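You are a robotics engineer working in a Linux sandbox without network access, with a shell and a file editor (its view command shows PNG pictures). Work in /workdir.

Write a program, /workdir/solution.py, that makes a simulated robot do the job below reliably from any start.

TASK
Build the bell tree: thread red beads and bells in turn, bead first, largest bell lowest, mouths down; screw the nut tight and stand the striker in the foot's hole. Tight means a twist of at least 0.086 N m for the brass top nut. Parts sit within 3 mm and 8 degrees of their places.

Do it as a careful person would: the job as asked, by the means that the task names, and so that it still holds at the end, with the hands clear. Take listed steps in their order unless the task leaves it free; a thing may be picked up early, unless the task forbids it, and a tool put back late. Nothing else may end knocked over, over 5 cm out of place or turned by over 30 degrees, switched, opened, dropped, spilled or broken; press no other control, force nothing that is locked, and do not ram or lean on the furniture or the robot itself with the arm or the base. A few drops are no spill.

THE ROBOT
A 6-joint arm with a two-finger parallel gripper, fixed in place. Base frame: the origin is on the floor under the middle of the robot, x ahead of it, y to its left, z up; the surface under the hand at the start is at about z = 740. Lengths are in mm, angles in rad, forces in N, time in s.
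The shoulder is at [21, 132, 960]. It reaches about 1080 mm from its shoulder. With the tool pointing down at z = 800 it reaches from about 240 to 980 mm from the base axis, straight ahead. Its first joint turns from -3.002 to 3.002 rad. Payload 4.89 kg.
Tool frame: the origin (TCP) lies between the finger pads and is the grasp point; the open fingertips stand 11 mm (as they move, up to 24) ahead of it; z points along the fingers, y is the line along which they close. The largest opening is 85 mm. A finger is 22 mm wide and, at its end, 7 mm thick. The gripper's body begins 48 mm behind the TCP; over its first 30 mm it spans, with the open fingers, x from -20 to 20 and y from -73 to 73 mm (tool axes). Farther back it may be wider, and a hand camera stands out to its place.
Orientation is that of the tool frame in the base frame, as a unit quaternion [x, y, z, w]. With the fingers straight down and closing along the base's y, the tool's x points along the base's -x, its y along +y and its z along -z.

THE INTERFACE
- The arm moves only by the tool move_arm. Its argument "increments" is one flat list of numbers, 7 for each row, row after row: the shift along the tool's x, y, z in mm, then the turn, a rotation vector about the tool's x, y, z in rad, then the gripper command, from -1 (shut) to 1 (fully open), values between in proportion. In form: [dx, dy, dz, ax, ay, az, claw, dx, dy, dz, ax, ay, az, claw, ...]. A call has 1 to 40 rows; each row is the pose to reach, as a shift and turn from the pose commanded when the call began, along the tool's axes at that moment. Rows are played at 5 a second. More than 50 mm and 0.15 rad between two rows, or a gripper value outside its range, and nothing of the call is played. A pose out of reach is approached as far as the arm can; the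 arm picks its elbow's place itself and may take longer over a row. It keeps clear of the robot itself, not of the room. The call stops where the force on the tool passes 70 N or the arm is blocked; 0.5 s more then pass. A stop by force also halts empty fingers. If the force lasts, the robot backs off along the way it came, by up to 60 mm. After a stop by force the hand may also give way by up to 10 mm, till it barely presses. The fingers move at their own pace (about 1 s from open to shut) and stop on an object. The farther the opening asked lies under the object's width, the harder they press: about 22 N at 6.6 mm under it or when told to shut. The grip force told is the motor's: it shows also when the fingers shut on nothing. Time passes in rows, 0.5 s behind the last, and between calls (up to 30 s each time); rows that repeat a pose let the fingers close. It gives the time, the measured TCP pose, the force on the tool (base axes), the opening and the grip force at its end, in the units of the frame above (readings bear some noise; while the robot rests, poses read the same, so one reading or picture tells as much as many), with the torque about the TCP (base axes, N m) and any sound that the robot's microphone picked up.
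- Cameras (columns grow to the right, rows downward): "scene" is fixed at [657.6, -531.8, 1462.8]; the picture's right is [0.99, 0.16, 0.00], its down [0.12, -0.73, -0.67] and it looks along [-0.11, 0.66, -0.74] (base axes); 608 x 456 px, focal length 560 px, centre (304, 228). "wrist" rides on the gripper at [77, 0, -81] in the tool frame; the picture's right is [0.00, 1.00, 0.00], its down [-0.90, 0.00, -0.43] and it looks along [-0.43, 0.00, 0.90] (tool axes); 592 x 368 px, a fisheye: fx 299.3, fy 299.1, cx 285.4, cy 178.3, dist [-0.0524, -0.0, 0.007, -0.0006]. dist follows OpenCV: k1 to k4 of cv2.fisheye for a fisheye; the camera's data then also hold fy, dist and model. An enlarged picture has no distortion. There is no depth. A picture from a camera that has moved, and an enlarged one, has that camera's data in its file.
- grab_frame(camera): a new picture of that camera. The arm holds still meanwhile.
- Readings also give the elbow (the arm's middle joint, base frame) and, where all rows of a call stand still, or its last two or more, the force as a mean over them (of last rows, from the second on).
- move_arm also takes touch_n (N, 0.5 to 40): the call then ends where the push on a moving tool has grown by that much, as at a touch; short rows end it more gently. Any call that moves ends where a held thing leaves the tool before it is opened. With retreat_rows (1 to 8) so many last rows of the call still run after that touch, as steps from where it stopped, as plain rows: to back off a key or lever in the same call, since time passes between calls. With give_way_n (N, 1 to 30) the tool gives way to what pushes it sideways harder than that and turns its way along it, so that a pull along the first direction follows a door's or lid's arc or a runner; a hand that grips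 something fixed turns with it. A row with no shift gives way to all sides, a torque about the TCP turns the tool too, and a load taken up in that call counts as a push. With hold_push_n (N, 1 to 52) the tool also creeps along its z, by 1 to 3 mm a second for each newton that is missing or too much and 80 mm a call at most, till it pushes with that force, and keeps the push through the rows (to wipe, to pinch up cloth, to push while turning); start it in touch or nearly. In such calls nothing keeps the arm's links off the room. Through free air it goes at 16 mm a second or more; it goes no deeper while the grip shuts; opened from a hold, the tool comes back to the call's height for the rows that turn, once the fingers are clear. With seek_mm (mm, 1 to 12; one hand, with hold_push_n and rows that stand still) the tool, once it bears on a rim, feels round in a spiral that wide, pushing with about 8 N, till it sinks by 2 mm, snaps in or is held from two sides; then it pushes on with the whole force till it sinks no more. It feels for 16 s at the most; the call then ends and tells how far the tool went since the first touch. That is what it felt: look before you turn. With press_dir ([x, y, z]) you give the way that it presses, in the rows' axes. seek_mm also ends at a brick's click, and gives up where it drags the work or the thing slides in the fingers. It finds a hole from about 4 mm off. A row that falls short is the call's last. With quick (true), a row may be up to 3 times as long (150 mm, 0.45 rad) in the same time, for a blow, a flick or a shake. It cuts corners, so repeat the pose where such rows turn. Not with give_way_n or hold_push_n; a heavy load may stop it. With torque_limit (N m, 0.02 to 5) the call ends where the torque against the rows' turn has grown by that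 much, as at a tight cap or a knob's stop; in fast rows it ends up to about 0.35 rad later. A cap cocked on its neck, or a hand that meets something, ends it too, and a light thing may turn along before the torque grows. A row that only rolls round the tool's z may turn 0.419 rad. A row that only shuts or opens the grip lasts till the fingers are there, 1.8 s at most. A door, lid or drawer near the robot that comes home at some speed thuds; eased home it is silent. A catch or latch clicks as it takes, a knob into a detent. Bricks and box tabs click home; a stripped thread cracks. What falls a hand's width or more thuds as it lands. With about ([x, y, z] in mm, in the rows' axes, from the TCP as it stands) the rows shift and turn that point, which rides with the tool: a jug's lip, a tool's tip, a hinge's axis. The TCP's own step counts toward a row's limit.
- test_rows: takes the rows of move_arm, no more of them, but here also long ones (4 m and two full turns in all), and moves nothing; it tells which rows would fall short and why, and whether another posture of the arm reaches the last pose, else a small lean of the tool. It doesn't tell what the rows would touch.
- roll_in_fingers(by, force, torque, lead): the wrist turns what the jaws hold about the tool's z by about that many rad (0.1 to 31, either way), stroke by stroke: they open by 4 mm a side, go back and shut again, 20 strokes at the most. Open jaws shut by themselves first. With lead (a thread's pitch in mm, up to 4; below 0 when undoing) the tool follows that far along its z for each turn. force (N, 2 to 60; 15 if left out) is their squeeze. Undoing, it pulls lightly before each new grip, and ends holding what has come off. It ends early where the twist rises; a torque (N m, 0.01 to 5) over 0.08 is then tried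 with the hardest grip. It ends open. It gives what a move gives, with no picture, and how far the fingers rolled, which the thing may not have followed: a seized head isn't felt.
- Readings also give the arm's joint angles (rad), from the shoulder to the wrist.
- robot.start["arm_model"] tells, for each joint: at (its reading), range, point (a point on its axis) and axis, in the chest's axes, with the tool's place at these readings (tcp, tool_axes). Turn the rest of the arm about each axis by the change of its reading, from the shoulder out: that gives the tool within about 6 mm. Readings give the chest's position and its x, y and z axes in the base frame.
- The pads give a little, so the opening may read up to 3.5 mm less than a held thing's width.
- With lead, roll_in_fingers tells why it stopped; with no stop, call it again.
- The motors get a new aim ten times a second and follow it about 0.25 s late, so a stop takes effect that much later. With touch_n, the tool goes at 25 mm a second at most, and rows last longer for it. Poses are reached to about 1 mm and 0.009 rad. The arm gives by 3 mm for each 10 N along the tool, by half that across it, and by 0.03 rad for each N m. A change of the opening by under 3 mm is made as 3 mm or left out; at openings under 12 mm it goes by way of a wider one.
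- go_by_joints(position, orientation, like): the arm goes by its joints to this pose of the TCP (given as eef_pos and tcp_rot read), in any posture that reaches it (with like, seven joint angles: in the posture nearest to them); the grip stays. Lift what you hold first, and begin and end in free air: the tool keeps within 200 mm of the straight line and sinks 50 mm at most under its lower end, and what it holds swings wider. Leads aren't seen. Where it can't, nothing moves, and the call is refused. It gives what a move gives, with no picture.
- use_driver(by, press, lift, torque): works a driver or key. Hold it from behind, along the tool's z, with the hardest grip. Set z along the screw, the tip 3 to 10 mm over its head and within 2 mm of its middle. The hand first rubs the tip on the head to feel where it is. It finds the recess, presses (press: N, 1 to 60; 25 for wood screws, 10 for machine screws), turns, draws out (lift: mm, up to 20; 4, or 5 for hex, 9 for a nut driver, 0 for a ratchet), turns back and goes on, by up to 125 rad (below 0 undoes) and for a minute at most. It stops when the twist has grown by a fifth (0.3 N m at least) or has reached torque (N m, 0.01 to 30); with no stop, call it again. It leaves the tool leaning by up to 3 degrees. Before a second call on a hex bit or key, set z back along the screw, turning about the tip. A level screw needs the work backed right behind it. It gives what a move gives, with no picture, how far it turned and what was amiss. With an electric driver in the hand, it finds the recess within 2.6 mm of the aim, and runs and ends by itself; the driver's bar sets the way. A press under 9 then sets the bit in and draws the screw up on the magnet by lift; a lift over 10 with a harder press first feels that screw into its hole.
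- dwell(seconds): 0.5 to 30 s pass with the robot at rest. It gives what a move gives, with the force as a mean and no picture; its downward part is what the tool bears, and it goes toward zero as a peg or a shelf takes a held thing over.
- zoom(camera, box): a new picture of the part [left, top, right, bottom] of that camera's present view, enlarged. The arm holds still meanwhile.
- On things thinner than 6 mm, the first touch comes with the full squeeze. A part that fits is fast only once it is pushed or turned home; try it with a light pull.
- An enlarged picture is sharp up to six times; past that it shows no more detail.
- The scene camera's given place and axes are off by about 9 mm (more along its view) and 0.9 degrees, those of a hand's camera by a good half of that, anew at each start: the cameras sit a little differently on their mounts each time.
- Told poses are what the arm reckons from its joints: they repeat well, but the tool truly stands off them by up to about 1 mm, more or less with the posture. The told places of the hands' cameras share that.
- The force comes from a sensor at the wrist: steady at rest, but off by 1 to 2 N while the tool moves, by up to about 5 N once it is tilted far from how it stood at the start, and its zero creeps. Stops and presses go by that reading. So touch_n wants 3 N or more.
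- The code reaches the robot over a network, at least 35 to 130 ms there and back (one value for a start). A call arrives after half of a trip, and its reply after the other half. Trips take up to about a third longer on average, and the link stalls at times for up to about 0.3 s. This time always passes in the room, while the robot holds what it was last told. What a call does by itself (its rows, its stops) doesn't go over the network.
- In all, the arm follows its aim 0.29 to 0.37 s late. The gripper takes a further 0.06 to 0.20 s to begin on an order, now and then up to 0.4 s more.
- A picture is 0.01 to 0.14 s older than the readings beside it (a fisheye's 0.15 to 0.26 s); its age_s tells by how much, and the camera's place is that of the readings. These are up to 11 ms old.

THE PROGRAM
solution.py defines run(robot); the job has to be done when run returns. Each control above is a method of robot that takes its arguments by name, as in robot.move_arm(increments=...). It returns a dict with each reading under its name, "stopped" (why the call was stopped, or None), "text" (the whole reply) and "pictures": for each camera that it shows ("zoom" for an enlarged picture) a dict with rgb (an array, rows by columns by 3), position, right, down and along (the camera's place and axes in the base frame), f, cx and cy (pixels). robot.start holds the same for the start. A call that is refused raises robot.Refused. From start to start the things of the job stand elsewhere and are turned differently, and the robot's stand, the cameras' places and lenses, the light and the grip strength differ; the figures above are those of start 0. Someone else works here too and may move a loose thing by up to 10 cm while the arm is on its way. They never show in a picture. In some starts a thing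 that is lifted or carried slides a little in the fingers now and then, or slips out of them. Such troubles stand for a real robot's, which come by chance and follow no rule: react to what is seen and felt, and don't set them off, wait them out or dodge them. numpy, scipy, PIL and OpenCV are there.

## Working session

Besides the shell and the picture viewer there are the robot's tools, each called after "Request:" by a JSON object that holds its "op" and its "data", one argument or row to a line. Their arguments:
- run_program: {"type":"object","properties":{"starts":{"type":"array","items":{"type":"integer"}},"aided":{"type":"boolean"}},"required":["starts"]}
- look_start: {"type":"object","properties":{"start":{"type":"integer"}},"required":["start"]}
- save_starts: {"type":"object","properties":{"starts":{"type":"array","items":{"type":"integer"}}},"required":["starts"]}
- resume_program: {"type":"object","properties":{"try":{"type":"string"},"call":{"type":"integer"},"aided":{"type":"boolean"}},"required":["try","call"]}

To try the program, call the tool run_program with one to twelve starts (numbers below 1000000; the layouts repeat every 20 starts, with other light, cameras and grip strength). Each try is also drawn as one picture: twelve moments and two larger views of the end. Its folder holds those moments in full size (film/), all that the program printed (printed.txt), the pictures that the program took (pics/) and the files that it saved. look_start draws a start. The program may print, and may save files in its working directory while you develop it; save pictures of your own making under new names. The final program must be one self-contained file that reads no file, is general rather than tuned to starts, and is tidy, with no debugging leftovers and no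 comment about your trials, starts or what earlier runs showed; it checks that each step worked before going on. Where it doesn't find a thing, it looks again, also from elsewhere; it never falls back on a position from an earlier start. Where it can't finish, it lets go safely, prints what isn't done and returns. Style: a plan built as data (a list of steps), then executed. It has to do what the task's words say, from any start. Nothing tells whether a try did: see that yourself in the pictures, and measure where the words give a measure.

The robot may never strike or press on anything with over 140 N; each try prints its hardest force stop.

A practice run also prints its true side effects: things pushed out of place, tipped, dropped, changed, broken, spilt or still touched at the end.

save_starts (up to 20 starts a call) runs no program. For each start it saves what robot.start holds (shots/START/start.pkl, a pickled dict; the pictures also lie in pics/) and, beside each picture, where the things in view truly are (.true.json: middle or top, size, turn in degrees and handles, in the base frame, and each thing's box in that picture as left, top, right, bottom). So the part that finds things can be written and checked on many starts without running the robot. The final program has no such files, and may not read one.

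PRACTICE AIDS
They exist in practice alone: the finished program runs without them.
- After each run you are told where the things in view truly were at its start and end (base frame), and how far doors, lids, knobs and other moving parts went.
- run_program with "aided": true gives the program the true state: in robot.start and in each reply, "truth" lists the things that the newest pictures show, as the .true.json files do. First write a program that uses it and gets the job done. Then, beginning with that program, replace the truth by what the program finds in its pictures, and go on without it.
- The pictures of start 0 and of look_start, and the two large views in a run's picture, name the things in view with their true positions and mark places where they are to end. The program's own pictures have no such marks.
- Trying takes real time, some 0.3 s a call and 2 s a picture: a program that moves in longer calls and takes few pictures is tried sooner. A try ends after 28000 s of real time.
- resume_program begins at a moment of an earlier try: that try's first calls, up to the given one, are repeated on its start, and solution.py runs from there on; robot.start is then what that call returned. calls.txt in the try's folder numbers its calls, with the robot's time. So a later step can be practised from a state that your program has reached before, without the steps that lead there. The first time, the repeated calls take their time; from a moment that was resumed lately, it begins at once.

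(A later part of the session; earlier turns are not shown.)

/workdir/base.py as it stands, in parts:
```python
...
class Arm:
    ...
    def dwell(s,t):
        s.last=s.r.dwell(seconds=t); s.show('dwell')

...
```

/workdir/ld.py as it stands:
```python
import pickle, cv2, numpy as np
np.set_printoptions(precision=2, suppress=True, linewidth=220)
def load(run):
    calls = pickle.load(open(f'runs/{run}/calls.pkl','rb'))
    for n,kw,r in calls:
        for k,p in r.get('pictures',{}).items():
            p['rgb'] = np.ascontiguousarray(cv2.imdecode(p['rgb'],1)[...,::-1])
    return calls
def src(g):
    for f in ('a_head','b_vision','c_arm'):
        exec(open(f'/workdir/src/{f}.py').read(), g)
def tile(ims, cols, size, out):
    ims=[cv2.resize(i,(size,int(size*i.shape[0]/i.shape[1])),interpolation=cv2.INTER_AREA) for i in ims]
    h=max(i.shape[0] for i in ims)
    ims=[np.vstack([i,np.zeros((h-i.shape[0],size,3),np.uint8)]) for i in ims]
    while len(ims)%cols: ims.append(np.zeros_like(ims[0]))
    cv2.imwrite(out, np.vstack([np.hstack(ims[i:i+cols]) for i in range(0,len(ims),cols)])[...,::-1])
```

```bash
cd /workdir && python3 an.py 012_start8 012_start9 012_start10 012_start11 012_start12 012_start14 012_start15 012_start17 012_start25 | cut -c1-190
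```

```text
##### 012_start8
===== find and measure the stand
TROUBLE the rod's tip isn't seen
#78 move_ 97.6 [518.3, 17.1, 960.6] F [-0.2, 0.1, -0.1] Mz 0.02 w 0.0 22.5 {'touch_n': 3.0} !! stopped in row 21: touch
calib [-0.1722, 1.5482, -5.4683, 0.0037, 0.0025, -0.0032] 0.19 rise 3.84 foot [518.5   13.25 765.88]
===== thread the largest bell
#137 move_ 168.0 [519.2, 14.0, 935.2] F [-0.4, 0.2, -0.8] Mz -0.01 w 56.4 29.7 {'touch_n': 7} !! stopped in row 14: touch
  TOUCH at 23.7
===== thread the broad bell
   #243 SLID broad chime bell [-0.47 -0.21 23.8 ] -> [-0.51  0.49 28.7 ] tilt 1
===== screw the nut tight
#446 move_ 555.8 [518.9, 14.2, 960.5] F [-0.3, 0.6, -0.2] Mz 0.02 w 18.9 29.8 {'touch_n': 4} !! stopped in row 11: touch
===== stand the striker in the foot's hole
#480 move_ 752.7 [517.4, -44.4, 847.0] F [0.1, 0.9, 1.0] Mz 0.04 w 17.9 29.9 {'touch_n': 6} !! stopped in row 9: touch
striker (array([ 1.33, -0.15,  0.  ]), 0.16148611139821567)
##### 012_start9
===== find and measure the stand
#38 move_ 54.3 [763.6, 6.9, 960.3] F [0.1, 0.1, 0.0] Mz 0.0 w 0.0 32.5 {'touch_n': 3.0} !! stopped in row 30: touch
calib [-0.7762, 1.0152, 8.4296, 0.005, -0.0027, 0.0004] 0.24 rise -4.66 foot [764.04   3.39 765.58]
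===== thread the largest bell
#89 move_ 114.8 [740.2, 245.7, 799.5] F [0.1, 0.7, -0.1] Mz 0.0 w 40.7 1.8  !! stopped in row 2: the held thing left the tool
grip doubtful 40.7 1.8
   #90 SLID largest chime bell [ 0.35  0.18 21.7 ] -> [4.00e-02 1.70e-01 4.14e+01] tilt 0
TROUBLE the largest bell slipped out of the fingers
seated? largest bell None
   #110 SLID largest chime bell [4.00e-02 1.70e-01 4.14e+01] -> [ 0.6   0.38 21.4 ] tilt 0
===== thread the large bell
   #175 SLID large chime bell [ 0.93 -0.67 22.6 ] -> [ 0.87 -0.62 25.8 ] tilt 0
===== screw the nut tight
#427 move_ 547.0 [764.7, 4.6, 959.4] F [0.2, 0.3, -0.4] Mz -0.01 w 18.9 42.7 {'touch_n': 4} !! stopped in row 11: touch
===== stand the striker in the foot's hole
#460 move_ 746.4 [770.6, -52.0, 864.5] F [-0.1, -0.6, 0.0] Mz 0.01 w 18.1 43.1 {'touch_n': 5} !! stopped in row 11: touch
#461 move_ 749.7 [769.9, -52.3, 845.8] F [0.5, 0.4, 0.7] Mz 0.03 w 18.1 42.6 {'touch_n': 6} !! stopped in row 13: touch
striker (array([1.04, 0.1 , 0.  ]), 0.1688229482314397)
##### 012_start10
===== find and measure the stand
#38 move_ 50.0 [634.2, -35.1, 960.5] F [0.3, 0.2, 0.6] Mz 0.0 w 0.0 35.9 {'touch_n': 3.0} !! stopped in row 26: touch
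calib [-3.6057, 1.6126, 1.9889, 0.0017, 0.0034, -0.0046] 0.15 rise -0.43 foot [634.01 -38.6  765.78]
===== thread the bead
#237 move_ 283.2 [635.2, -38.8, 960.8] F [0.2, 0.4, -0.1] Mz 0.0 w 18.0 44.9 {'touch_n': 7} !! stopped in row 6: touch
  TOUCH at 2.2
===== screw the nut tight
#406 move_ 484.0 [634.9, -38.4, 958.9] F [0.3, 0.4, 0.2] Mz 0.03 w 18.8 45.2 {'touch_n': 4} !! stopped in row 11: touch
===== stand the striker in the foot's hole
#440 move_ 681.6 [634.5, -94.9, 846.1] F [0.0, 0.2, 1.1] Mz -0.01 w 18.0 45.0 {'touch_n': 6} !! stopped in row 9: touch
striker (array([ 0.77, -0.63,  0.  ]), 0.14712561878084854)
##### 012_start11
===== find and measure the stand
#38 move_ 50.9 [573.5, 17.9, 960.3] F [-0.1, 0.1, 0.2] Mz 0.03 w 0.0 16.9 {'touch_n': 3.0} !! stopped in row 28: touch
calib [-3.0457, 2.9024, 6.1742, 0.0045, -0.0044, 0.0043] 0.21 rise -2.68 foot [573.35  14.02 765.58]
===== thread the largest bell
#90 move_ 107.1 [623.4, 253.6, 876.7] F [0.0, 0.3, -0.3] Mz 0.01 w 44.8 1.0  !! stopped in row 2: the held thing left the tool
grip doubtful 44.8 1.0
TROUBLE the largest bell slipped out of the fingers
seated? largest bell None
===== thread the bead
#260 move_ 306.9 [573.5, 12.8, 951.4] F [-0.9, 0.4, 0.8] Mz 0.02 w 18.1 20.5 {'touch_n': 7} !! stopped in row 10: touch
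  TOUCH at 11.1
===== thread the narrow bell
   #283 TRUE new narrow chime bell [665. 157. 768.] tilt 0
grip doubtful 30.0 0.0
TROUBLE the narrow bell slipped out of the fingers
seated? narrow bell (np.float64(-23.815627783247464), 1.647773559763366)
not there narrow bell 115
   #313 SLID narrow chime bell [-0.67  0.32 24.1 ] -> [-0.94  0.33 27.5 ] tilt 0
===== screw the nut tight
#458 move_ 534.4 [573.9, 13.4, 959.5] F [-0.1, -0.1, 1.4] Mz 0.03 w 18.8 21.0 {'touch_n': 4} !! stopped in row 13: touch
===== stand the striker in the foot's hole
track [ 0.2  -1.09  0.  ] 280
#492 move_ 727.2 [584.8, -44.9, 846.5] F [-0.6, -0.8, 1.6] Mz 0.0 w 18.1 20.8 {'touch_n': 6} !! stopped in row 9: touch
striker (array([0.81, 0.06, 0.  ]), 0.16884576141588867)
##### 012_start12
===== find and measure the stand
#38 move_ 54.4 [744.5, -39.8, 960.5] F [0.0, -1.0, 0.5] Mz 0.01 w 0.0 35.1 {'touch_n': 3.0} !! stopped in row 30: touch
calib [7.5616, -0.6863, 5.1495, -0.003, -0.0025, 0.0045] 0.22 rise -3.48 foot [743.91 -43.02 765.78]
===== thread the narrow bell
not it little bell [629.62 192.42 757.78] 0.13
===== screw the nut tight
#416 move_ 496.9 [744.1, -43.2, 959.8] F [2.1, 2.0, 0.7] Mz 0.02 w 18.9 43.8 {'touch_n': 4} !! stopped in row 13: touch
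===== stand the striker in the foot's hole
#450 move_ 692.3 [750.1, -101.1, 847.1] F [0.2, 0.6, 0.7] Mz 0.02 w 17.9 43.8 {'touch_n': 6} !! stopped in row 10: touch
striker (array([ 1.28, -0.01,  0.  ]), 0.18543665011848023)
##### 012_start14
===== find and measure the stand
#38 move_ 53.3 [691.4, 100.9, 960.2] F [0.1, 0.2, 0.8] Mz 0.0 w 0.0 20.3 {'touch_n': 3.0} !! stopped in row 36: touch
calib [2.184, 3.6278, 13.5632, -0.0054, 0.0005, -0.0033] 0.26 rise -10.64 foot [691.38  97.09 765.48]
===== thread the bead
#125 move_ 153.7 [692.8, 97.0, 960.5] F [0.2, 0.6, 0.5] Mz -0.02 w 17.5 24.3 {'touch_n': 7} !! stopped in row 7: touch
  TOUCH at 2.2
===== thread the little bell
   #306 TRUE new little chime bell [642. 318. 768.] tilt 0
   #307 TRUE new little chime bell [660. 265. 768.] tilt 0
not there little bell 50
===== screw the nut tight
#416 move_ 496.9 [692.1, 96.3, 959.3] F [0.2, 0.5, 0.7] Mz 0.01 w 18.5 25.2 {'touch_n': 4} !! stopped in row 13: touch
===== stand the striker in the foot's hole
#450 move_ 691.7 [694.2, 39.2, 847.1] F [0.7, 1.1, 0.6] Mz 0.06 w 17.5 24.8 {'touch_n': 6} !! stopped in row 10: touch
striker (array([ 1.33, -0.11,  0.  ]), 0.16187908173519028)
##### 012_start15
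===== find and measure the stand
#38 move_ 49.8 [758.8, 14.7, 960.4] F [0.4, 0.5, 1.3] Mz 0.02 w 0.0 17.3 {'touch_n': 3.0} !! stopped in row 29: touch
calib [-4.278, -0.2749, 8.0133, -0.003, 0.0029, -0.0034] 0.17 rise -4.62 foot [758.33  11.21 765.68]
===== thread the largest bell
   #91 TRUE new largest chime bell [762. 212. 768.] tilt 0
grip doubtful 18.9 1.4
TROUBLE the largest bell slipped out of the fingers
seated? largest bell None
not there largest bell 115
===== thread the large bell
   #178 SLID large chime bell [-1.77 -0.31 22.8 ] -> [-1.34  0.27 26.2 ] tilt 0
===== thread the little bell
   #351 SLID little chime bell [-5.40e-01  2.00e-02  2.47e+01] -> [-0.23 -0.   27.4 ] tilt 0
===== screw the nut tight
#435 move_ 515.1 [758.9, 10.8, 959.9] F [0.7, -0.4, 0.3] Mz 0.03 w 18.9 21.6 {'touch_n': 4} !! stopped in row 13: touch
===== stand the striker in the foot's hole
#469 move_ 710.0 [767.2, -48.5, 846.6] F [1.0, -0.1, 0.3] Mz 0.07 w 17.9 21.5 {'touch_n': 6} !! stopped in row 11: touch
striker (array([ 0.34, -0.32,  0.  ]), 0.1552379303356404)
##### 012_start17
===== find and measure the stand
#38 move_ 52.0 [692.6, 124.3, 960.6] F [0.6, 0.3, 0.8] Mz 0.02 w 0.0 23.2 {'touch_n': 3.0} !! stopped in row 24: touch
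calib [-0.6883, -0.3343, -1.3543, -0.0015, 0.0008, 0.0011] 0.22 rise 1.1 foot [693.34 121.52 765.88]
===== thread the little bell
   #305 TRUE new little chime bell [625. 279. 768.] tilt 0
not there little bell 50
===== screw the nut tight
#415 move_ 512.0 [694.1, 122.5, 960.0] F [0.1, -1.3, 0.3] Mz 0.01 w 18.5 29.3 {'touch_n': 4} !! stopped in row 11: touch
===== stand the striker in the foot's hole
#448 move_ 706.6 [694.1, 64.5, 864.4] F [-0.2, -0.5, -1.3] Mz -0.03 w 17.2 29.1 {'touch_n': 5} !! stopped in row 11: touch
#449 move_ 709.7 [694.0, 64.5, 846.8] F [-0.8, -0.4, -0.1] Mz -0.03 w 17.2 29.7 {'touch_n': 6} !! stopped in row 12: touch
striker (array([ 1.55, -0.33,  0.  ]), 0.15933863469757295)
##### 012_start25
===== find and measure the stand
#38 move_ 55.4 [416.6, 656.7, 960.8] F [0.1, 0.4, -0.3] Mz 0.01 w 0.0 21.8 {'touch_n': 3.0} !! stopped in row 21: touch
calib [2.2692, 5.7563, -3.4873, 0.0014, -0.01, 0.0148] 0.2 rise 4.15 foot [419.49 655.06 766.08]
===== screw the nut tight
#405 move_ 502.4 [420.2, 654.4, 959.8] F [0.5, 2.5, -0.5] Mz 0.04 w 18.5 33.7 {'touch_n': 4} !! stopped in row 12: touch
===== stand the striker in the foot's hole
#439 move_ 700.6 [465.2, 620.4, 847.0] F [-0.3, 0.5, 0.7] Mz 0.03 w 17.6 33.3 {'touch_n': 6} !! stopped in row 11: touch
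striker (array([1.09, 0.91, 0.  ]), 0.14065733625066554)
```

```bash
cd /workdir && grep -n "#16[0-9] \|#17[0-9] \|#18[0-9] \|#19[0-9] \|TRUE\|TROUBLE" runs/012_start13/dbg.txt | sed -n '/#160/,/#199/p' | cut -c1-220; ls runs/012_start13 runs/012_start13/film; ls runs/012_start13/pics | tail -40
```

```text
259:      #160 move_ 188.2 [764.4, 228.4, 830.4] F [-0.3, 0.6, 0.2] Mz 0.01 w 71.2 0.0  
260:      #161 dwell 189.3 [764.5, 228.4, 830.8] F [-0.4, 0.5, 0.2] Mz 0.01 w 71.2 0.0 {'seconds': 0.5} 
261:      #162 zoom
263:      #163 move_ 190.7 [764.9, 227.6, 804.7] F [-0.1, 0.5, 0.7] Mz 0.02 w 71.2 0.0  
264:      #164 dwell 191.7 [764.9, 227.6, 805.0] F [0.0, 0.6, 0.6] Mz 0.0 w 71.2 0.0 {'seconds': 0.5} 
265:      #165 zoom
267:      #166 move_ 194.1 [765.1, 228.3, 780.9] F [0.4, 0.1, 0.7] Mz -0.01 w 71.2 0.1 {'touch_n': 5} 
268:      #167 move_ 196.0 [765.0, 228.2, 781.1] F [0.5, 0.5, 0.7] Mz -0.01 w 51.2 40.4  
269:    TRUE held large chime bell [-0.93 -0.28 23.1 ] tilt 0
271:      #168 move_ 197.1 [764.9, 228.3, 800.8] F [0.2, 0.2, -0.5] Mz -0.02 w 51.2 40.6  
272:    TRUE held large chime bell [-1.02 -0.39 22.8 ] tilt 0
273:      #169 move_ 198.3 [764.9, 228.3, 877.3] F [0.0, 0.4, 0.1] Mz -0.01 w 32.8 1.3  !! stopped in row 2: the held thing left the tool; the commanded pose is now the measured one
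275:      #170 dwell 199.3 [765.0, 228.4, 877.3] F [0.2, 0.6, 0.3] Mz -0.01 w 0.0 29.6 {'seconds': 0.5} 
276:TROUBLE the large bell slipped out of the fingers
277:      #171 grab_frame
278:      #172 grab_frame
279:      #173 move_ 200.8 [765.0, 228.4, 877.3] F [0.3, 0.7, 0.3] Mz 0.0 w 16.0 0.0  
280:      #174 move_ 201.6 [765.0, 228.4, 877.3] F [0.5, 0.6, 0.1] Mz -0.01 w 16.0 0.0  
281:      #175 move_ 203.1 [708.2, 173.7, 985.1] F [-0.3, -0.5, -0.2] Mz -0.02 w 85.2 0.1  
282:      #176 move_ 204.8 [589.6, 58.8, 984.9] F [0.8, 0.3, 0.6] Mz -0.01 w 85.2 0.0  
283:      #177 dwell 205.8 [590.0, 59.2, 984.9] F [0.8, 0.2, 0.5] Mz -0.01 w 85.2 0.0 {'seconds': 0.5} 
284:      #178 zoom
287:      #179 move_ 207.7 [708.3, 174.2, 984.9] F [0.2, 0.2, -0.2] Mz -0.02 w 77.2 0.0  
288:      #180 move_ 209.0 [764.7, 228.3, 894.8] F [0.8, 0.9, 0.0] Mz 0.0 w 77.2 0.1  
289:      #181 dwell 210.1 [764.5, 227.9, 895.3] F [0.6, 0.7, 0.2] Mz 0.01 w 77.2 0.2 {'seconds': 0.5} 
290:      #182 zoom
293:      #183 move_ 211.3 [767.2, 229.7, 830.5] F [1.0, 0.2, -0.3] Mz -0.01 w 71.2 0.1  
294:      #184 dwell 212.3 [767.1, 229.7, 830.8] F [0.6, 0.3, 0.1] Mz -0.01 w 71.2 0.1 {'seconds': 0.5} 
295:      #185 zoom
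297:      #186 move_ 213.7 [767.4, 228.6, 804.7] F [0.0, -0.5, 1.0] Mz -0.01 w 71.2 0.1  
298:      #187 dwell 214.7 [767.2, 228.7, 804.5] F [0.0, -0.5, 0.9] Mz -0.01 w 71.2 0.1 {'seconds': 0.5} 
299:      #188 zoom
301:      #189 move_ 217.1 [767.2, 229.0, 780.9] F [0.1, 0.4, 1.0] Mz 0.0 w 71.2 0.0 {'touch_n': 5} 
302:      #190 move_ 219.0 [767.2, 229.1, 781.0] F [0.1, 0.4, 0.9] Mz 0.0 w 51.2 40.0  
303:    TRUE held large chime bell [-0.79 -0.17 23.  ] tilt 0
305:      #191 move_ 220.0 [767.1, 228.9, 800.8] F [0.3, 0.0, -1.0] Mz -0.02 w 51.2 40.2  
306:    TRUE held large chime bell [-0.91  0.02 22.8 ] tilt 0
307:      #192 move_ 221.1 [766.7, 228.9, 876.8] F [0.2, -0.1, -0.6] Mz -0.01 w 51.2 39.9  
308:    TRUE held large chime bell [-1.3  -0.02 22.8 ] tilt 0
309:      #193 move_ 222.6 [729.1, 160.8, 985.4] F [-0.3, 0.0, 0.1] Mz -0.01 w 27.6 0.8  !! heard: thud stopped in row 4: the held thing left the tool; the commanded pose is now the measured one
310:    TRUE new large chime bell [739. 161. 762.] tilt 28
312:      #194 dwell 223.7 [729.3, 160.9, 985.4] F [0.0, 0.2, -0.1] Mz -0.01 w 0.0 30.4 {'seconds': 0.5} 
313:TROUBLE the large bell slipped out of the fingers
314:      #195 grab_frame
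315:      #196 grab_frame
316:      #197 move_ 225.1 [729.3, 160.9, 985.4] F [0.2, 0.1, -0.1] Mz -0.01 w 16.0 0.1  
317:      #198 move_ 226.0 [729.3, 160.9, 985.4] F [-0.4, 0.1, -0.2] Mz -0.01 w 16.0 0.1  
318:      #199 move_ 227.6 [589.3, 58.8, 984.8] F [0.9, 1.1, 0.7] Mz -0.02 w 85.2 0.0  
runs/012_start13:
calls.pkl
calls.txt
dbg.txt
film
film.png
pics
printed.txt
solution.py

runs/012_start13/film:
00_0s.png
01_21s.png
02_41s.png
03_66s.png
04_90s.png
05_115s.png
06_136s.png
07_176s.png
08_210s.png
09_249s.png
10_285s.png
11_332s.png
277_zoom.json
277_zoom.png
280_zoom.json
280_zoom.png
284_zoom.json
284_zoom.png
289_zoom.json
289_zoom.png
292_zoom.json
292_zoom.png
295_zoom.json
295_zoom.png
298_zoom.json
298_zoom.png
301_zoom.json
301_zoom.png
305_zoom.json
305_zoom.png
308_zoom.json
308_zoom.png
311_zoom.json
311_zoom.png
314_zoom.json
314_zoom.png
317_zoom.json
317_zoom.png
320_zoom.json
320_zoom.png
324_zoom.json
324_zoom.png
327_zoom.json
327_zoom.png
330_zoom.json
330_zoom.png
333_zoom.json
333_zoom.png
334_scene.json
334_scene.png
335_wrist.json
335_wrist.png
```

```bash
cd /workdir && cat > tmp.py <<'E'
from ld import *
c=load('012_start13')
ims=[]
for i,(n,kw,r) in enumerate(c):
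    if 194<=i<=250 and r.get('pictures') and n in('zoom','grab_frame'):
        for k,p in r['pictures'].items():
            im=p['rgb'].copy(); cv2.putText(im,str(i),(5,25),0,0.9,(255,0,0),2); ims.append(im)
print(len(ims))
tile(ims[:12],4,400,'m.png')
E
python3 tmp.py
```

```text
18
```

View /workdir/m.png

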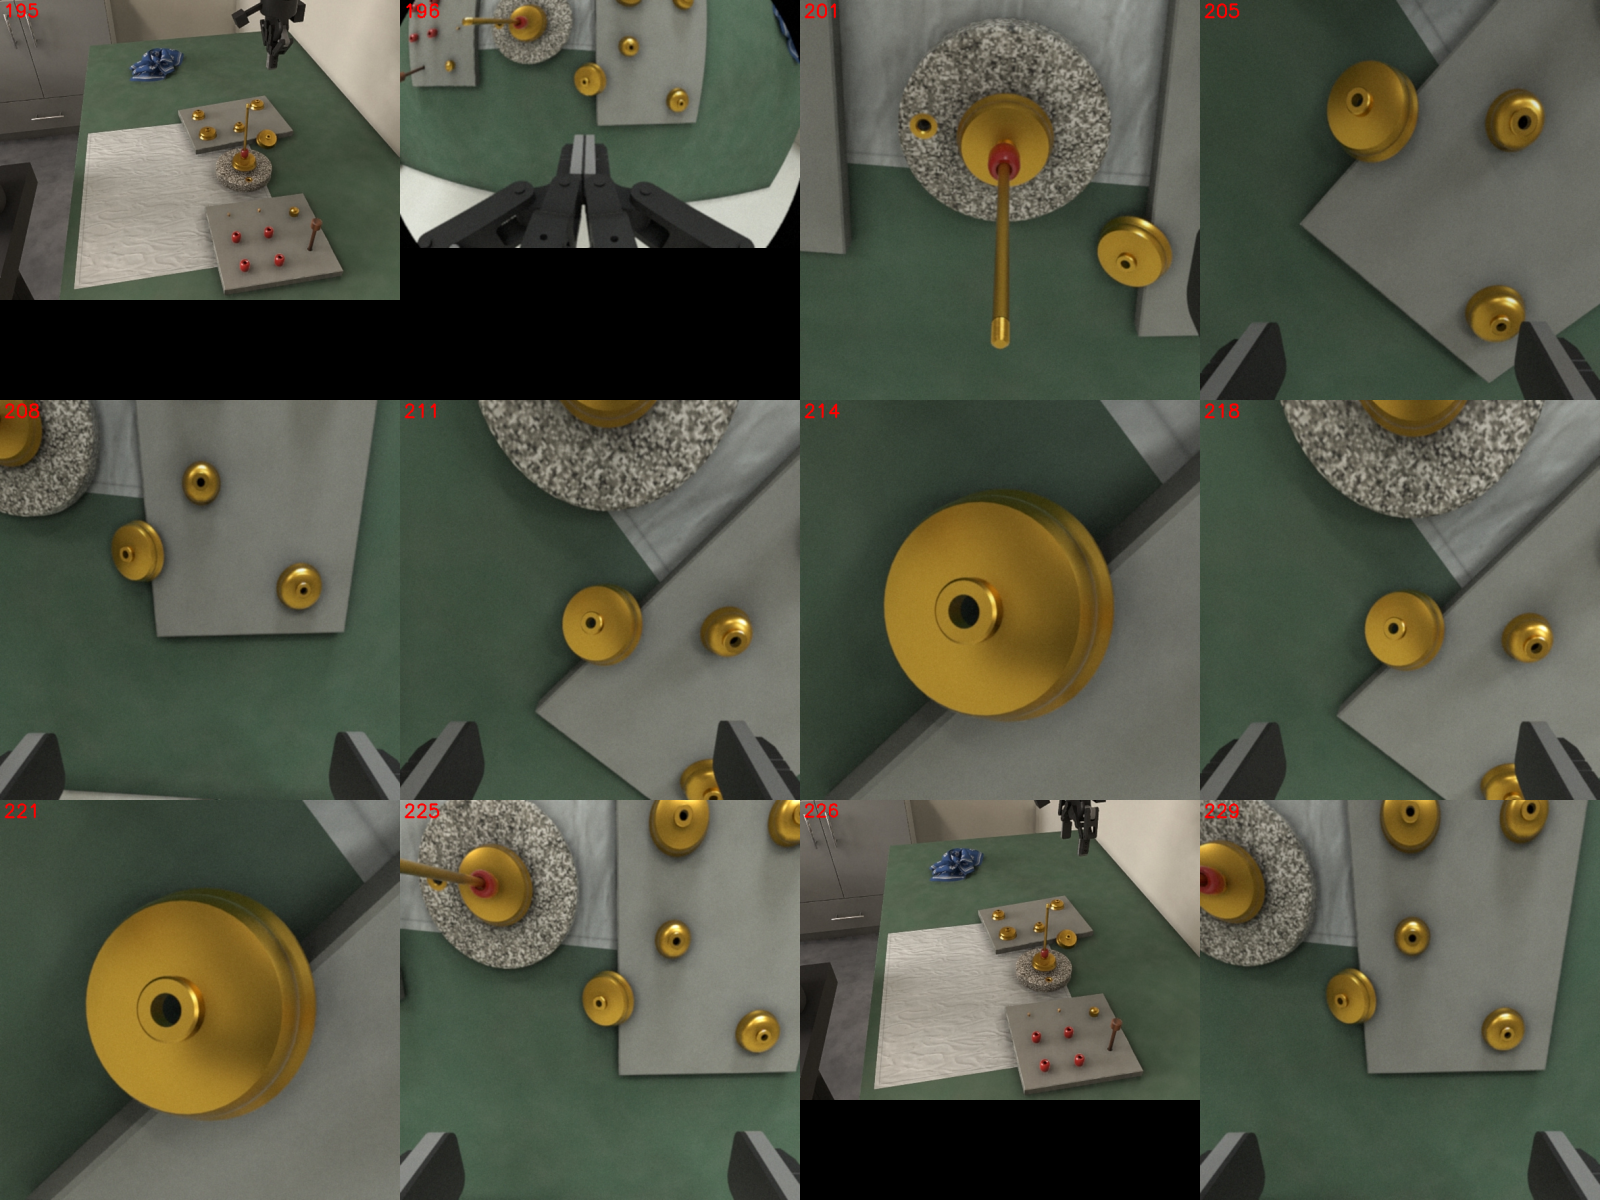

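```bash
cd /workdir && grep -l crack runs/*/dbg.txt; for r in 18 16 11; do echo "## $r"; sed -n '/===== screw/,/===== stand/p' runs/012_start$r/dbg.txt | grep -A40 "touch_n': 4" | grep -v "zoom\|dwell\|TRUE" | cut -c1-330; done
```

```text
## 18
      #433 move_ 522.2 [694.3, 21.0, 959.6] F [2.5, -0.2, 0.2] Mz 0.01 w 18.7 36.9 {'touch_n': 4} !! stopped in row 13: the force on the tool changed by as much as was asked; the commanded pose now lies on the row's line, as far along as the tool got
  ok fed 4.12
      #434 roll_ 551.6 [694.0, 21.0, 960.9] F [-0.1, 0.0, 0.5] Mz 0.0 w 28.8 0.1 {'by': 6.3, 'lead': 1.0, 'force': 15, 'torque': 0.13} !! fingers rolled: 6.301 strokes: 4
  roll 25.02 ['chest axes: [[1.0, 0.0, 0.0], [0.0, 1.0, 0.0], [0.0, 0.0, 1.0]]', 'fingers rolled: 6.301', 'strokes: 4']
      #435 move_ 553.2 [694.9, 20.4, 950.8] F [0.1, 0.1, 0.5] Mz 0.02 w 28.8 0.0 {'touch_n': 5} 
      #436 roll_ 619.9 [694.6, 21.1, 947.9] F [0.2, 0.0, 0.1] Mz 0.02 w 28.4 0.0 {'by': 31, 'lead': 1.0, 'force': 15, 'torque': 0.13} !! fingers rolled: 18.5 strokes: 7
  roll 12.02 ['chest axes: [[1.0, 0.0, 0.0], [0.0, 1.0, 0.0], [0.0, 0.0, 1.0]]', 'fingers rolled: 18.5', 'strokes: 7']
      #437 move_ 621.1 [694.0, 20.2, 951.1] F [0.4, 0.0, 0.0] Mz 0.0 w 28.4 0.1 {'touch_n': 5} 
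      #438 roll_ 684.8 [694.9, 21.2, 948.9] F [0.2, 0.0, 0.1] Mz 0.0 w 28.4 0.0 {'by': 31, 'lead': 1.0, 'force': 15, 'torque': 0.13} !! fingers rolled: 15.708 strokes: 6
  roll 13.02 ['chest axes: [[1.0, 0.0, 0.0], [0.0, 1.0, 0.0], [0.0, 0.0, 1.0]]', 'fingers rolled: 15.708', 'strokes: 6']
      #439 move_ 685.8 [694.4, 20.3, 950.9] F [0.5, 0.4, -0.3] Mz 0.0 w 28.4 0.1 {'touch_n': 5} 
      #440 roll_ 709.4 [694.3, 20.8, 951.2] F [0.7, 0.1, 0.5] Mz 0.0 w 28.4 0.1 {'by': 31, 'lead': 1.0, 'force': 15, 'torque': 0.13} !! fingers rolled: 0.454 strokes: 2 stopped: the twist at the wrist rose to the torque asked for
  roll 15.32 ['fingers rolled: 0.454', 'strokes: 2', 'stopped: the twist at the wrist rose to the torque asked for']
      #441 move_ 710.3 [694.7, 20.8, 984.3] F [0.3, -0.1, 0.2] Mz -0.01 w 28.4 0.0  
      #442 move_ 712.7 [634.6, 18.8, 983.8] F [0.0, -0.2, 0.5] Mz 0.0 w 85.1 0.1  
track [-0.03 -0.1   0.  ] 610
  ok seated nut (np.float64(0.6683309191213311), 0.0828678688079532)
===== stand the striker in the foot's hole
## 16
      #519 move_ 600.5 [689.7, 14.6, 958.9] F [1.1, -0.3, -0.8] Mz 0.0 w 18.9 36.9 {'touch_n': 4} !! stopped in row 10: the force on the tool changed by as much as was asked; the commanded pose now lies on the row's line, as far along as the tool got
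  ok fed 3.2
      #520 roll_ 628.5 [689.9, 14.7, 958.3] F [-0.2, -0.2, -0.8] Mz -0.01 w 28.7 0.0 {'by': 6.3, 'lead': 1.0, 'force': 15, 'torque': 0.13} !! fingers rolled: 6.301 strokes: 4
  roll 21.92 ['chest axes: [[1.0, 0.0, 0.0], [0.0, 1.0, 0.0], [0.0, 0.0, 1.0]]', 'fingers rolled: 6.301', 'strokes: 4']
      #521 move_ 629.7 [688.3, 15.4, 950.5] F [0.1, 0.6, -0.1] Mz 0.01 w 28.7 0.0 {'touch_n': 5} 
      #522 roll_ 693.0 [689.6, 14.8, 948.1] F [0.1, 0.7, -0.6] Mz 0.0 w 28.4 0.1 {'by': 31, 'lead': 1.0, 'force': 15, 'torque': 0.13} !! fingers rolled: 18.5 strokes: 7
  roll 11.72 ['chest axes: [[1.0, 0.0, 0.0], [0.0, 1.0, 0.0], [0.0, 0.0, 1.0]]', 'fingers rolled: 18.5', 'strokes: 7']
      #523 move_ 694.0 [689.4, 15.7, 951.2] F [-0.4, 0.9, -0.4] Mz -0.02 w 28.4 0.1 {'touch_n': 5} 
      #524 roll_ 759.9 [689.8, 14.4, 948.0] F [-0.2, 0.3, -0.2] Mz -0.02 w 28.7 0.1 {'by': 31, 'lead': 1.0, 'force': 15, 'torque': 0.13} !! fingers rolled: 12.985 strokes: 7 stopped: the twist at the wrist rose to the torque asked for
  roll 11.62 ['fingers rolled: 12.985', 'strokes: 7', 'stopped: the twist at the wrist rose to the torque asked for']
      #525 move_ 760.7 [689.8, 14.3, 984.6] F [0.3, 0.4, -0.4] Mz -0.02 w 28.7 0.0  
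      #526 move_ 762.5 [629.0, 14.0, 984.5] F [0.5, 0.6, -0.8] Mz -0.02 w 84.8 0.1  
track [ 0.6  -0.57  0.  ] 597
  ok seated nut (np.float64(1.1448509449852509), 0.09135026682589482)
===== stand the striker in the foot's hole
## 11
      #458 move_ 534.4 [573.9, 13.4, 959.5] F [-0.1, -0.1, 1.4] Mz 0.03 w 18.8 21.0 {'touch_n': 4} !! stopped in row 13: the force on the tool changed by as much as was asked; the commanded pose now lies on the row's line, as far along as the tool got
  ok fed 3.4
      #459 roll_ 562.5 [574.3, 13.4, 958.6] F [-0.3, -0.4, 1.0] Mz 0.03 w 29.3 0.0 {'by': 6.3, 'lead': 1.0, 'force': 15, 'torque': 0.13} !! fingers rolled: 6.301 strokes: 4
  roll 22.02 ['chest axes: [[1.0, 0.0, 0.0], [0.0, 1.0, 0.0], [0.0, 0.0, 1.0]]', 'fingers rolled: 6.301', 'strokes: 4']
      #460 move_ 563.8 [573.6, 14.4, 951.4] F [0.3, 0.0, 1.6] Mz 0.03 w 29.3 0.0 {'touch_n': 5} 
      #461 roll_ 626.1 [574.5, 13.7, 948.5] F [0.3, -0.3, 1.4] Mz 0.04 w 28.8 0.1 {'by': 31, 'lead': 1.0, 'force': 15, 'torque': 0.13} !! fingers rolled: 18.675 strokes: 7
  roll 11.92 ['chest axes: [[1.0, 0.0, 0.0], [0.0, 1.0, 0.0], [0.0, 0.0, 1.0]]', 'fingers rolled: 18.675', 'strokes: 7']
      #462 move_ 627.1 [573.1, 13.4, 951.5] F [-0.1, -0.5, 0.8] Mz 0.03 w 28.8 0.1 {'touch_n': 5} 
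      #463 roll_ 693.4 [574.2, 13.5, 950.5] F [0.2, -0.6, 0.9] Mz 0.01 w 29.5 0.0 {'by': 31, 'lead': 1.0, 'force': 15, 'torque': 0.13} !! fingers rolled: 12.811 strokes: 7 stopped: the twist at the wrist rose to the torque asked for
  roll 13.92 ['fingers rolled: 12.811', 'strokes: 7', 'stopped: the twist at the wrist rose to the torque asked for']
      #464 move_ 694.2 [574.1, 13.5, 985.1] F [-0.1, 0.0, 0.9] Mz 0.02 w 29.5 0.0  
      #465 move_ 696.3 [513.5, 12.3, 984.7] F [0.2, -0.3, 1.0] Mz 0.03 w 85.3 0.1  
track [-0.36  0.14  0.  ] 610
  ok seated nut (np.float64(0.5695368104002227), 0.11336047771453463)
===== stand the striker in the foot's hole
```

```bash
cd /workdir && for r in 16 9; do echo "## $r"; grep -v "^      #" runs/012_start$r/dbg.txt | grep -B3 -A3 "  held \[.*free" | head -44 | cut -c1-200; done; python3 - <<'E'
from ld import *
for r in (8,9,10,11,12,13,14,15,16,17,18,25):
    c=pickle.load(open(f'runs/012_start{r}/calls.pkl','rb'))
    t=[x for n,k,rr in c[40:] for x in rr.get('truth',[]) if 'stand' in x['name']]
    tips=[l for l in open(f'runs/012_start{r}/dbg.txt') if l.startswith('tip')]
    print(r,t[-1]['centre'],tips[-1].strip())
print(t[-1])
E
```

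```text
## 16
    TRUE held red spacer bead [ 0.18 -0.6  25.6 ] tilt 0
track [-0.18  0.12  0.  ] 959
    TRUE held red spacer bead [ 0.18 -0.6  25.6 ] tilt 0
  held [-0.14  0.   26.12] free (array([ 1.23,  1.69, 24.08]), 0.04609879864046763) flat [-0.23  1.35 26.12]
  held [ 1.23  1.69 24.08]
    TRUE held red spacer bead [ 0.5  -0.19 25.6 ] tilt 0
    TRUE held red spacer bead [ 0.51 -0.59 25.1 ] tilt 0
--
    TRUE held largest chime bell [-0.62 -0.21 23.4 ] tilt 0
track [-0.62  0.63  0.  ] 949
    TRUE held largest chime bell [-0.62 -0.21 23.4 ] tilt 0
  held [-0.47  0.   22.12] free (array([-0.29,  1.36, 22.91]), 0.016393871921326103) flat [ 0.18  1.59 22.12]
  held [ 0.18  1.59 22.12]
    TRUE held largest chime bell [-0.51 -0.61 23.5 ] tilt 0
    TRUE held largest chime bell [-1.11 -0.92 23.9 ] tilt 0
--
    TRUE held red spacer bead [ 0.3  -0.19 25.7 ] tilt 0
track [-0.87  0.01  0.  ] 712
    TRUE held red spacer bead [ 0.3  -0.19 25.7 ] tilt 0
  held [-0.15  0.   26.12] free (array([ 1.21,  1.57, 24.3 ]), 0.044503100664855126) flat [-0.11  1.26 26.12]
  held [ 1.21  1.57 24.3 ]
    TRUE held red spacer bead [ 0.05 -0.7  25.2 ] tilt 0
    TRUE held red spacer bead [ 0.22 -0.8  25.8 ] tilt 0
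--
    TRUE held large chime bell [ 0.14 -0.47 22.6 ] tilt 0
track [-0.77  0.14  0.  ] 677
    TRUE held large chime bell [ 0.14 -0.47 22.6 ] tilt 0
  held [ 0.09  0.   22.92] free (array([ 1.11,  1.46, 21.8 ]), 0.026114466627641955) flat [ 0.42  1.09 22.92]
  held [ 0.42  1.09 22.92]
    TRUE held large chime bell [-0.05 -0.08 22.5 ] tilt 0
    TRUE held large chime bell [-0.07 -0.18 22.4 ] tilt 0
--
    TRUE held red spacer bead [ 0.66 -0.82 25.5 ] tilt 0
track [-0.55  0.05  0.  ] 687
    TRUE held red spacer bead [ 0.66 -0.82 25.5 ] tilt 0
  held [ 0.03  0.   26.02] free (array([ 1.35,  1.4 , 23.91]), 0.04371941773303032) flat [-0.2   0.97 26.02]
  held [ 1.35  1.4  23.91]
    TRUE held red spacer bead [ 1.05 -0.41 25.7 ] tilt 0
    TRUE held red spacer bead [ 1.35 -0.5  25.9 ] tilt 0
--
    TRUE held broad chime bell [ 0.41 -0.56 23.4 ] tilt 0
track [-0.58  0.33  0.  ] 688
    TRUE held broad chime bell [ 0.41 -0.56 23.4 ] tilt 0
  held [ 0.13  0.   23.92] free (array([ 1.01,  1.46, 22.1 ]), 0.01714268835935562) flat [-0.13  0.74 23.92]
## 9
    TRUE held red spacer bead [ 1.73  0.01 25.6 ] tilt 0
track [-0.18  0.03  0.  ] 980
    TRUE held red spacer bead [ 1.73  0.01 25.6 ] tilt 0
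  held [ 0.56  0.   26.42] free (array([ 0.86, -1.26, 25.89]), 0.05470236628701888) flat [ 0.43 -1.17 26.42]
  held [ 0.43 -1.17 26.42]
    TRUE held red spacer bead [ 1.54 -0.79 25.6 ] tilt 0
    TRUE held red spacer bead [ 1.03  0.01 26.1 ] tilt 0
--
    TRUE held largest chime bell [ 0.45 -0.05 21.2 ] tilt 0
track [-0.01  0.19  0.  ] 949
    TRUE held largest chime bell [ 0.45 -0.05 21.2 ] tilt 0
  held [-0.18  0.   21.82] free (array([-0.48, -1.02, 22.29]), 0.01663565615738988) flat [-0.16 -1.14 21.82]
  held [-0.16 -1.14 21.82]
    TRUE held largest chime bell [ 0.24  0.35 21.1 ] tilt 0
    TRUE held largest chime bell [ 1.04  0.05 21.1 ] tilt 0
--
    TRUE held red spacer bead [ 1.64 -0.52 25.9 ] tilt 0
track [-0.25 -0.02  0.  ] 676
    TRUE held red spacer bead [ 1.64 -0.52 25.9 ] tilt 0
  held [ 0.18  0.   26.32] free (array([ 0.85, -1.09, 25.96]), 0.056612230120769595) flat [ 0.56 -1.04 26.32]
  held [ 0.56 -1.04 26.32]
    TRUE held red spacer bead [ 0.63 -0.23 26.1 ] tilt 0
    TRUE held red spacer bead [ 1.13 -0.02 25.6 ] tilt 0
--
    TRUE held large chime bell [ 1.38 -0.52 22.2 ] tilt 0
track [-0.    0.26  0.  ] 685
    TRUE held large chime bell [ 1.38 -0.52 22.2 ] tilt 0
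  held [ 0.48  0.   23.02] free (array([ 0.77, -1.13, 23.2 ]), 0.026648477802070802) flat [ 0.9  -1.17 23.02]
  held [ 0.9  -1.17 23.02]
    TRUE held large chime bell [ 1.38 -0.12 22.1 ] tilt 0
    TRUE held large chime bell [ 0.87 -0.62 25.8 ] tilt 0
--
    TRUE held red spacer bead [ 0.33  0.17 25.5 ] tilt 0
track [-0.04  0.22  0.  ] 706
    TRUE held red spacer bead [ 0.33  0.17 25.5 ] tilt 0
  held [-0.26  0.   26.22] free (array([ 0.31, -1.24, 25.91]), 0.055551838684316526) flat [ 0.06 -1.2  26.22]
  held [ 0.06 -1.2  26.22]
    TRUE held red spacer bead [ 1.03 -0.52 25.5 ] tilt 0
    TRUE held red spacer bead [ 0.53  0.17 25.8 ] tilt 0
--
    TRUE held broad chime bell [ 1.    0.21 22.8 ] tilt 0
track [-0.26 -0.02  0.  ] 684
    TRUE held broad chime bell [ 1.    0.21 22.8 ] tilt 0
  held [ 0.1   0.   23.72] free (array([ 0.33, -1.06, 23.5 ]), 0.019978654481072125) flat [ 0.18 -1.02 23.72]
8 [519.0, 14.0, 838.0] tip [518.5   13.25 936.88] 0.04
9 [763.0, 4.0, 838.0] tip [764.04   3.39 936.58] 0.07
10 [633.0, -38.0, 838.0] tip [634.01 -38.6  936.78] 0.05
11 [574.0, 14.0, 838.0] tip [573.35  14.02 936.58] 0.07
12 [745.0, -43.0, 838.0] tip [743.91 -43.02 936.78] 0.06
13 [650.0, 65.0, 838.0] tip [649.81  64.45 936.88] 0.08
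14 [691.0, 97.0, 838.0] tip [691.38  97.09 936.48] 0.04
15 [760.0, 11.0, 838.0] tip [758.33  11.21 936.68] 0.09
16 [689.0, 14.0, 838.0] tip [689.03  16.02 936.38] 0.08
17 [694.0, 122.0, 838.0] tip [693.34 121.52 936.88] 0.08
18 [694.0, 20.0, 838.0] tip [694.53  20.46 935.88] 0.08
25 [420.0, 654.0, 838.0] tip [419.49 655.06 937.08] 0.06
{'name': 'bell tree stand', 'centre': [420.0, 654.0, 838.0], 'size': [132.0, 132.0, 197.0], 'yaw': -36.0, 'tilt': 0, 'foot_top_z': [740.0, 937.0]}
```

```bash
cd /workdir && cat > solution.py <<'E'
import numpy as np
def run(robot):
    r = robot.move_arm(increments=[0,0,0,0,0,0,-1]*6)
    r = robot.dwell(seconds=1)
    m0 = r['moment'][2]
    print('w', r['width'], r['finger_force'], m0)
    out=[]
    for i in range(14):
        r = robot.move_arm(increments=[0,0,0,0,0,-0.03,-1]*3)
        out.append(round(r['moment'][2]-m0,2))
    print('undo', out)
    out=[]
    for i in range(45):
        r = robot.move_arm(increments=[0,0,0,0,0,0.04,-1]*3)
        out.append(round(r['moment'][2]-m0,2))
        if 'heard' in r['text']: out.append([l for l in r['text'].split('\n') if 'heard' in l])
    print('tighten', out)
E
```

```text
(no output)
```

Request:
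{"op": "resume_program", "data": {
  "try": "012_start18",
  "call": 440,
  "aided": true
}}

```text
start 18: the program ran to its end; ended at 793 s after 61 calls; force stops 0; side effects: chime nut is still touched; picture: runs/013_start18/film.png
truly, at the start (base frame, mm): bell tree stand middle [694.0, 20.0, 838.0], turned -83.0 degrees; red spacer bead middle [698.0, -125.0, 768.0], turned -90.0 degrees; largest chime bell middle [708.0, 250.0, 768.0], turned -90.0 degrees; red spacer bead middle [698.0, -190.0, 768.0], turned -90.0 degrees; large chime bell middle [796.0, 160.0, 768.0], turned -90.0 degrees; red spacer bead middle [698.0, -255.0, 768.0], turned -90.0 degrees; broad chime bell middle [620.0, 160.0, 768.0], turned -90.0 degrees; red spacer bead middle [633.0, -125.0, 768.0], turned -90.0 degrees; narrow chime bell middle [796.0, 250.0, 768.0], turned -90.0 degrees; red spacer bead middle [633.0, -190.0, 768.0], turned -90.0 degrees; little chime bell middle [620.0, 250.0, 768.0], turned -90.0 degrees; red spacer bead middle [633.0, -255.0, 768.0], turned -90.0 degrees; smallest chime bell middle [708.0, 160.0, 768.0], turned -90.0 degrees; wooden striker middle [766.0, -235.0, 791.0], turned -90.0 degrees; brass top nut middle [766.0, -145.0, 767.0], turned -90.0 degrees; bell board middle [708.0, 205.0, 749.0], turned -90.0 degrees
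truly, at the end (base frame, mm): bell tree stand middle [694.0, 20.0, 838.0], turned -84.0 degrees; largest chime bell middle [694.0, 20.0, 783.0], turned -117.0 degrees; large chime bell middle [694.0, 20.0, 810.0], turned -130.0 degrees; broad chime bell middle [694.0, 20.0, 837.0], turned -130.0 degrees; narrow chime bell middle [694.0, 20.0, 863.0], turned -133.0 degrees; little chime bell middle [694.0, 20.0, 890.0], turned -141.0 degrees; smallest chime bell middle [694.0, 20.0, 917.0], turned -148.0 degrees; wooden striker middle [766.0, -235.0, 791.0], turned -90.0 degrees; brass top nut middle [694.0, 20.0, 936.0], turned -7.0 degrees; bell board middle [708.0, 205.0, 749.0], turned -90.0 degrees; bead board middle [698.0, -190.0, 752.0], turned -90.0 degrees
w 18.4 36.7 0.02
undo [-0.04, -0.03, -0.04, -0.04, -0.03, -0.05, -0.04, -0.04, -0.04, -0.05, -0.04, -0.03, -0.03, -0.03]
tighten [0.01, 0.01, 0.02, 0.01, 0.02, 0.02, 0.02, 0.02, 0.01, 0.02, 0.03, 0.03, 0.03, 0.03, 0.02, 0.04, 0.03, 0.04, 0.05, 0.04, 0.04, 0.03, 0.04, 0.05, 0.05, 0.06, 0.06, 0.05, 0.05, 0.06, 0.06, 0.07, 0.05, 0.06, 0.05, 0.07, 0.07, 0.06, 0.06, 0.07, 0.07, 0.07, 0.06, 0.06, 0.06]
```

```bash
cd /workdir && cat > solution.py <<'E'
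import numpy as np
from scipy.spatial.transform import Rotation as R
def yaw(r):
    return r['joint angles'][-1]
def run(robot):
    total=0
    print(robot.start['eef_pos'], robot.start['joint angles'])
    for stroke in range(4):
        r = robot.move_arm(increments=[0,0,0,0,0,0,-0.3]*3)
        r = robot.move_arm(increments=sum([[0,0,0,0,0,-0.4*k*(0.5 if stroke==0 else 1),-0.3] for k in range(1,5)],[]))
        r = robot.dwell(seconds=1)
        m0 = r['moment'][2]
        r = robot.move_arm(increments=[0,0,0,0,0,0,-1]*6)
        print('w', r['width'], r['finger_force'], m0, r['moment'], r['contact_force'])
        out=[]
        for i in range(8):
            r = robot.move_arm(increments=sum([[0,0,0,0,0,0.04*k,-1] for k in range(1,6)],[]))
            out.append(round(r['moment'][2]-m0,2))
            if 'heard' in r['text'] or r['stopped']: out.append([l for l in r['text'].split('\n') if 'heard' in l or 'stopped' in l])
        r = robot.dwell(seconds=2)
        print('tighten', out, 'after 2 s', round(r['moment'][2]-m0,2))
        r = robot.move_arm(increments=[0,0,0,0,0,0,-0.3]*3)
        r = robot.zoom(camera='wrist', box=[120,0,460,340])
        print([(t['name'],t['centre'][2],t['yaw']) for t in r['truth'] if 'nut' in t['name'] or 'stand' in t['name'] or 'smallest' in t['name']])
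E
```

```text
(no output)
```

Request:
{"op": "resume_program", "data": {
  "try": "012_start18",
  "call": 440,
  "aided": true
}}

```text
start 18: the program ran to its end; ended at 810 s after 60 calls; force stops 0; side effects: none; picture: runs/014_start18/film.png
truly, at the start (base frame, mm): bell tree stand middle [694.0, 20.0, 838.0], turned -83.0 degrees; red spacer bead middle [698.0, -125.0, 768.0], turned -90.0 degrees; largest chime bell middle [708.0, 250.0, 768.0], turned -90.0 degrees; red spacer bead middle [698.0, -190.0, 768.0], turned -90.0 degrees; large chime bell middle [796.0, 160.0, 768.0], turned -90.0 degrees; red spacer bead middle [698.0, -255.0, 768.0], turned -90.0 degrees; broad chime bell middle [620.0, 160.0, 768.0], turned -90.0 degrees; red spacer bead middle [633.0, -125.0, 768.0], turned -90.0 degrees; narrow chime bell middle [796.0, 250.0, 768.0], turned -90.0 degrees; red spacer bead middle [633.0, -190.0, 768.0], turned -90.0 degrees; little chime bell middle [620.0, 250.0, 768.0], turned -90.0 degrees; red spacer bead middle [633.0, -255.0, 768.0], turned -90.0 degrees; smallest chime bell middle [708.0, 160.0, 768.0], turned -90.0 degrees; wooden striker middle [766.0, -235.0, 791.0], turned -90.0 degrees; brass top nut middle [766.0, -145.0, 767.0], turned -90.0 degrees; bell board middle [708.0, 205.0, 749.0], turned -90.0 degrees
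truly, at the end (base frame, mm): bell tree stand middle [694.0, 20.0, 838.0], turned -84.0 degrees; largest chime bell middle [694.0, 20.0, 783.0], turned -130.0 degrees; large chime bell middle [694.0, 20.0, 809.0], turned -148.0 degrees; broad chime bell middle [694.0, 20.0, 836.0], turned -148.0 degrees; narrow chime bell middle [694.0, 20.0, 863.0], turned -153.0 degrees; little chime bell middle [694.0, 19.0, 890.0], turned -163.0 degrees; smallest chime bell middle [694.0, 20.0, 917.0], turned -173.0 degrees; wooden striker middle [766.0, -235.0, 791.0], turned -90.0 degrees; brass top nut middle [694.0, 20.0, 936.0], turned -42.0 degrees; bell board middle [708.0, 205.0, 749.0], turned -90.0 degrees; bead board middle [698.0, -190.0, 752.0], turned -90.0 degrees
[694.4, 21.0, 951.1] [-0.178, 0.393, 0.0, 1.595, 1.986, 1.574, -1.058]
w 18.7 36.7 0.0 [0.01, 0.05, -0.01] [1.6, -0.1, 0.6]
tighten [0.08, 0.09, 0.06, 0.07, 0.1, 0.1, 0.09, 0.1] after 2 s 0.06
[('bell tree stand', 838.0, -84.0), ('smallest chime bell', 917.0, -120.0), ('brass top nut', 936.0, 18.0)]
w 18.4 36.6 0.01 [-0.01, 0.07, -0.01] [0.5, -0.1, 0.7]
tighten [0.11, 0.09, 0.08, 0.09, 0.09, 0.08, 0.05, 0.09] after 2 s 0.06
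[('bell tree stand', 838.0, -84.0), ('smallest chime bell', 917.0, -140.0), ('brass top nut', 936.0, -5.0)]
w 18.7 36.6 0.0 [-0.1, 0.04, 0.06] [0.0, 0.8, 1.1]
tighten [0.12, 0.09, 0.12, 0.11, 0.11, 0.11, 0.13, 0.14] after 2 s 0.09
[('bell tree stand', 838.0, -84.0), ('smallest chime bell', 917.0, -158.0), ('brass top nut', 936.0, -26.0)]
w 18.7 37.2 0.0 [-0.04, 0.01, 0.01] [0.1, 0.2, 0.5]
tighten [0.1, 0.13, 0.14, 0.11, 0.11, 0.13, 0.1, 0.13] after 2 s 0.09
[('bell tree stand', 838.0, -84.0), ('smallest chime bell', 917.0, -173.0), ('brass top nut', 936.0, -42.0)]
```

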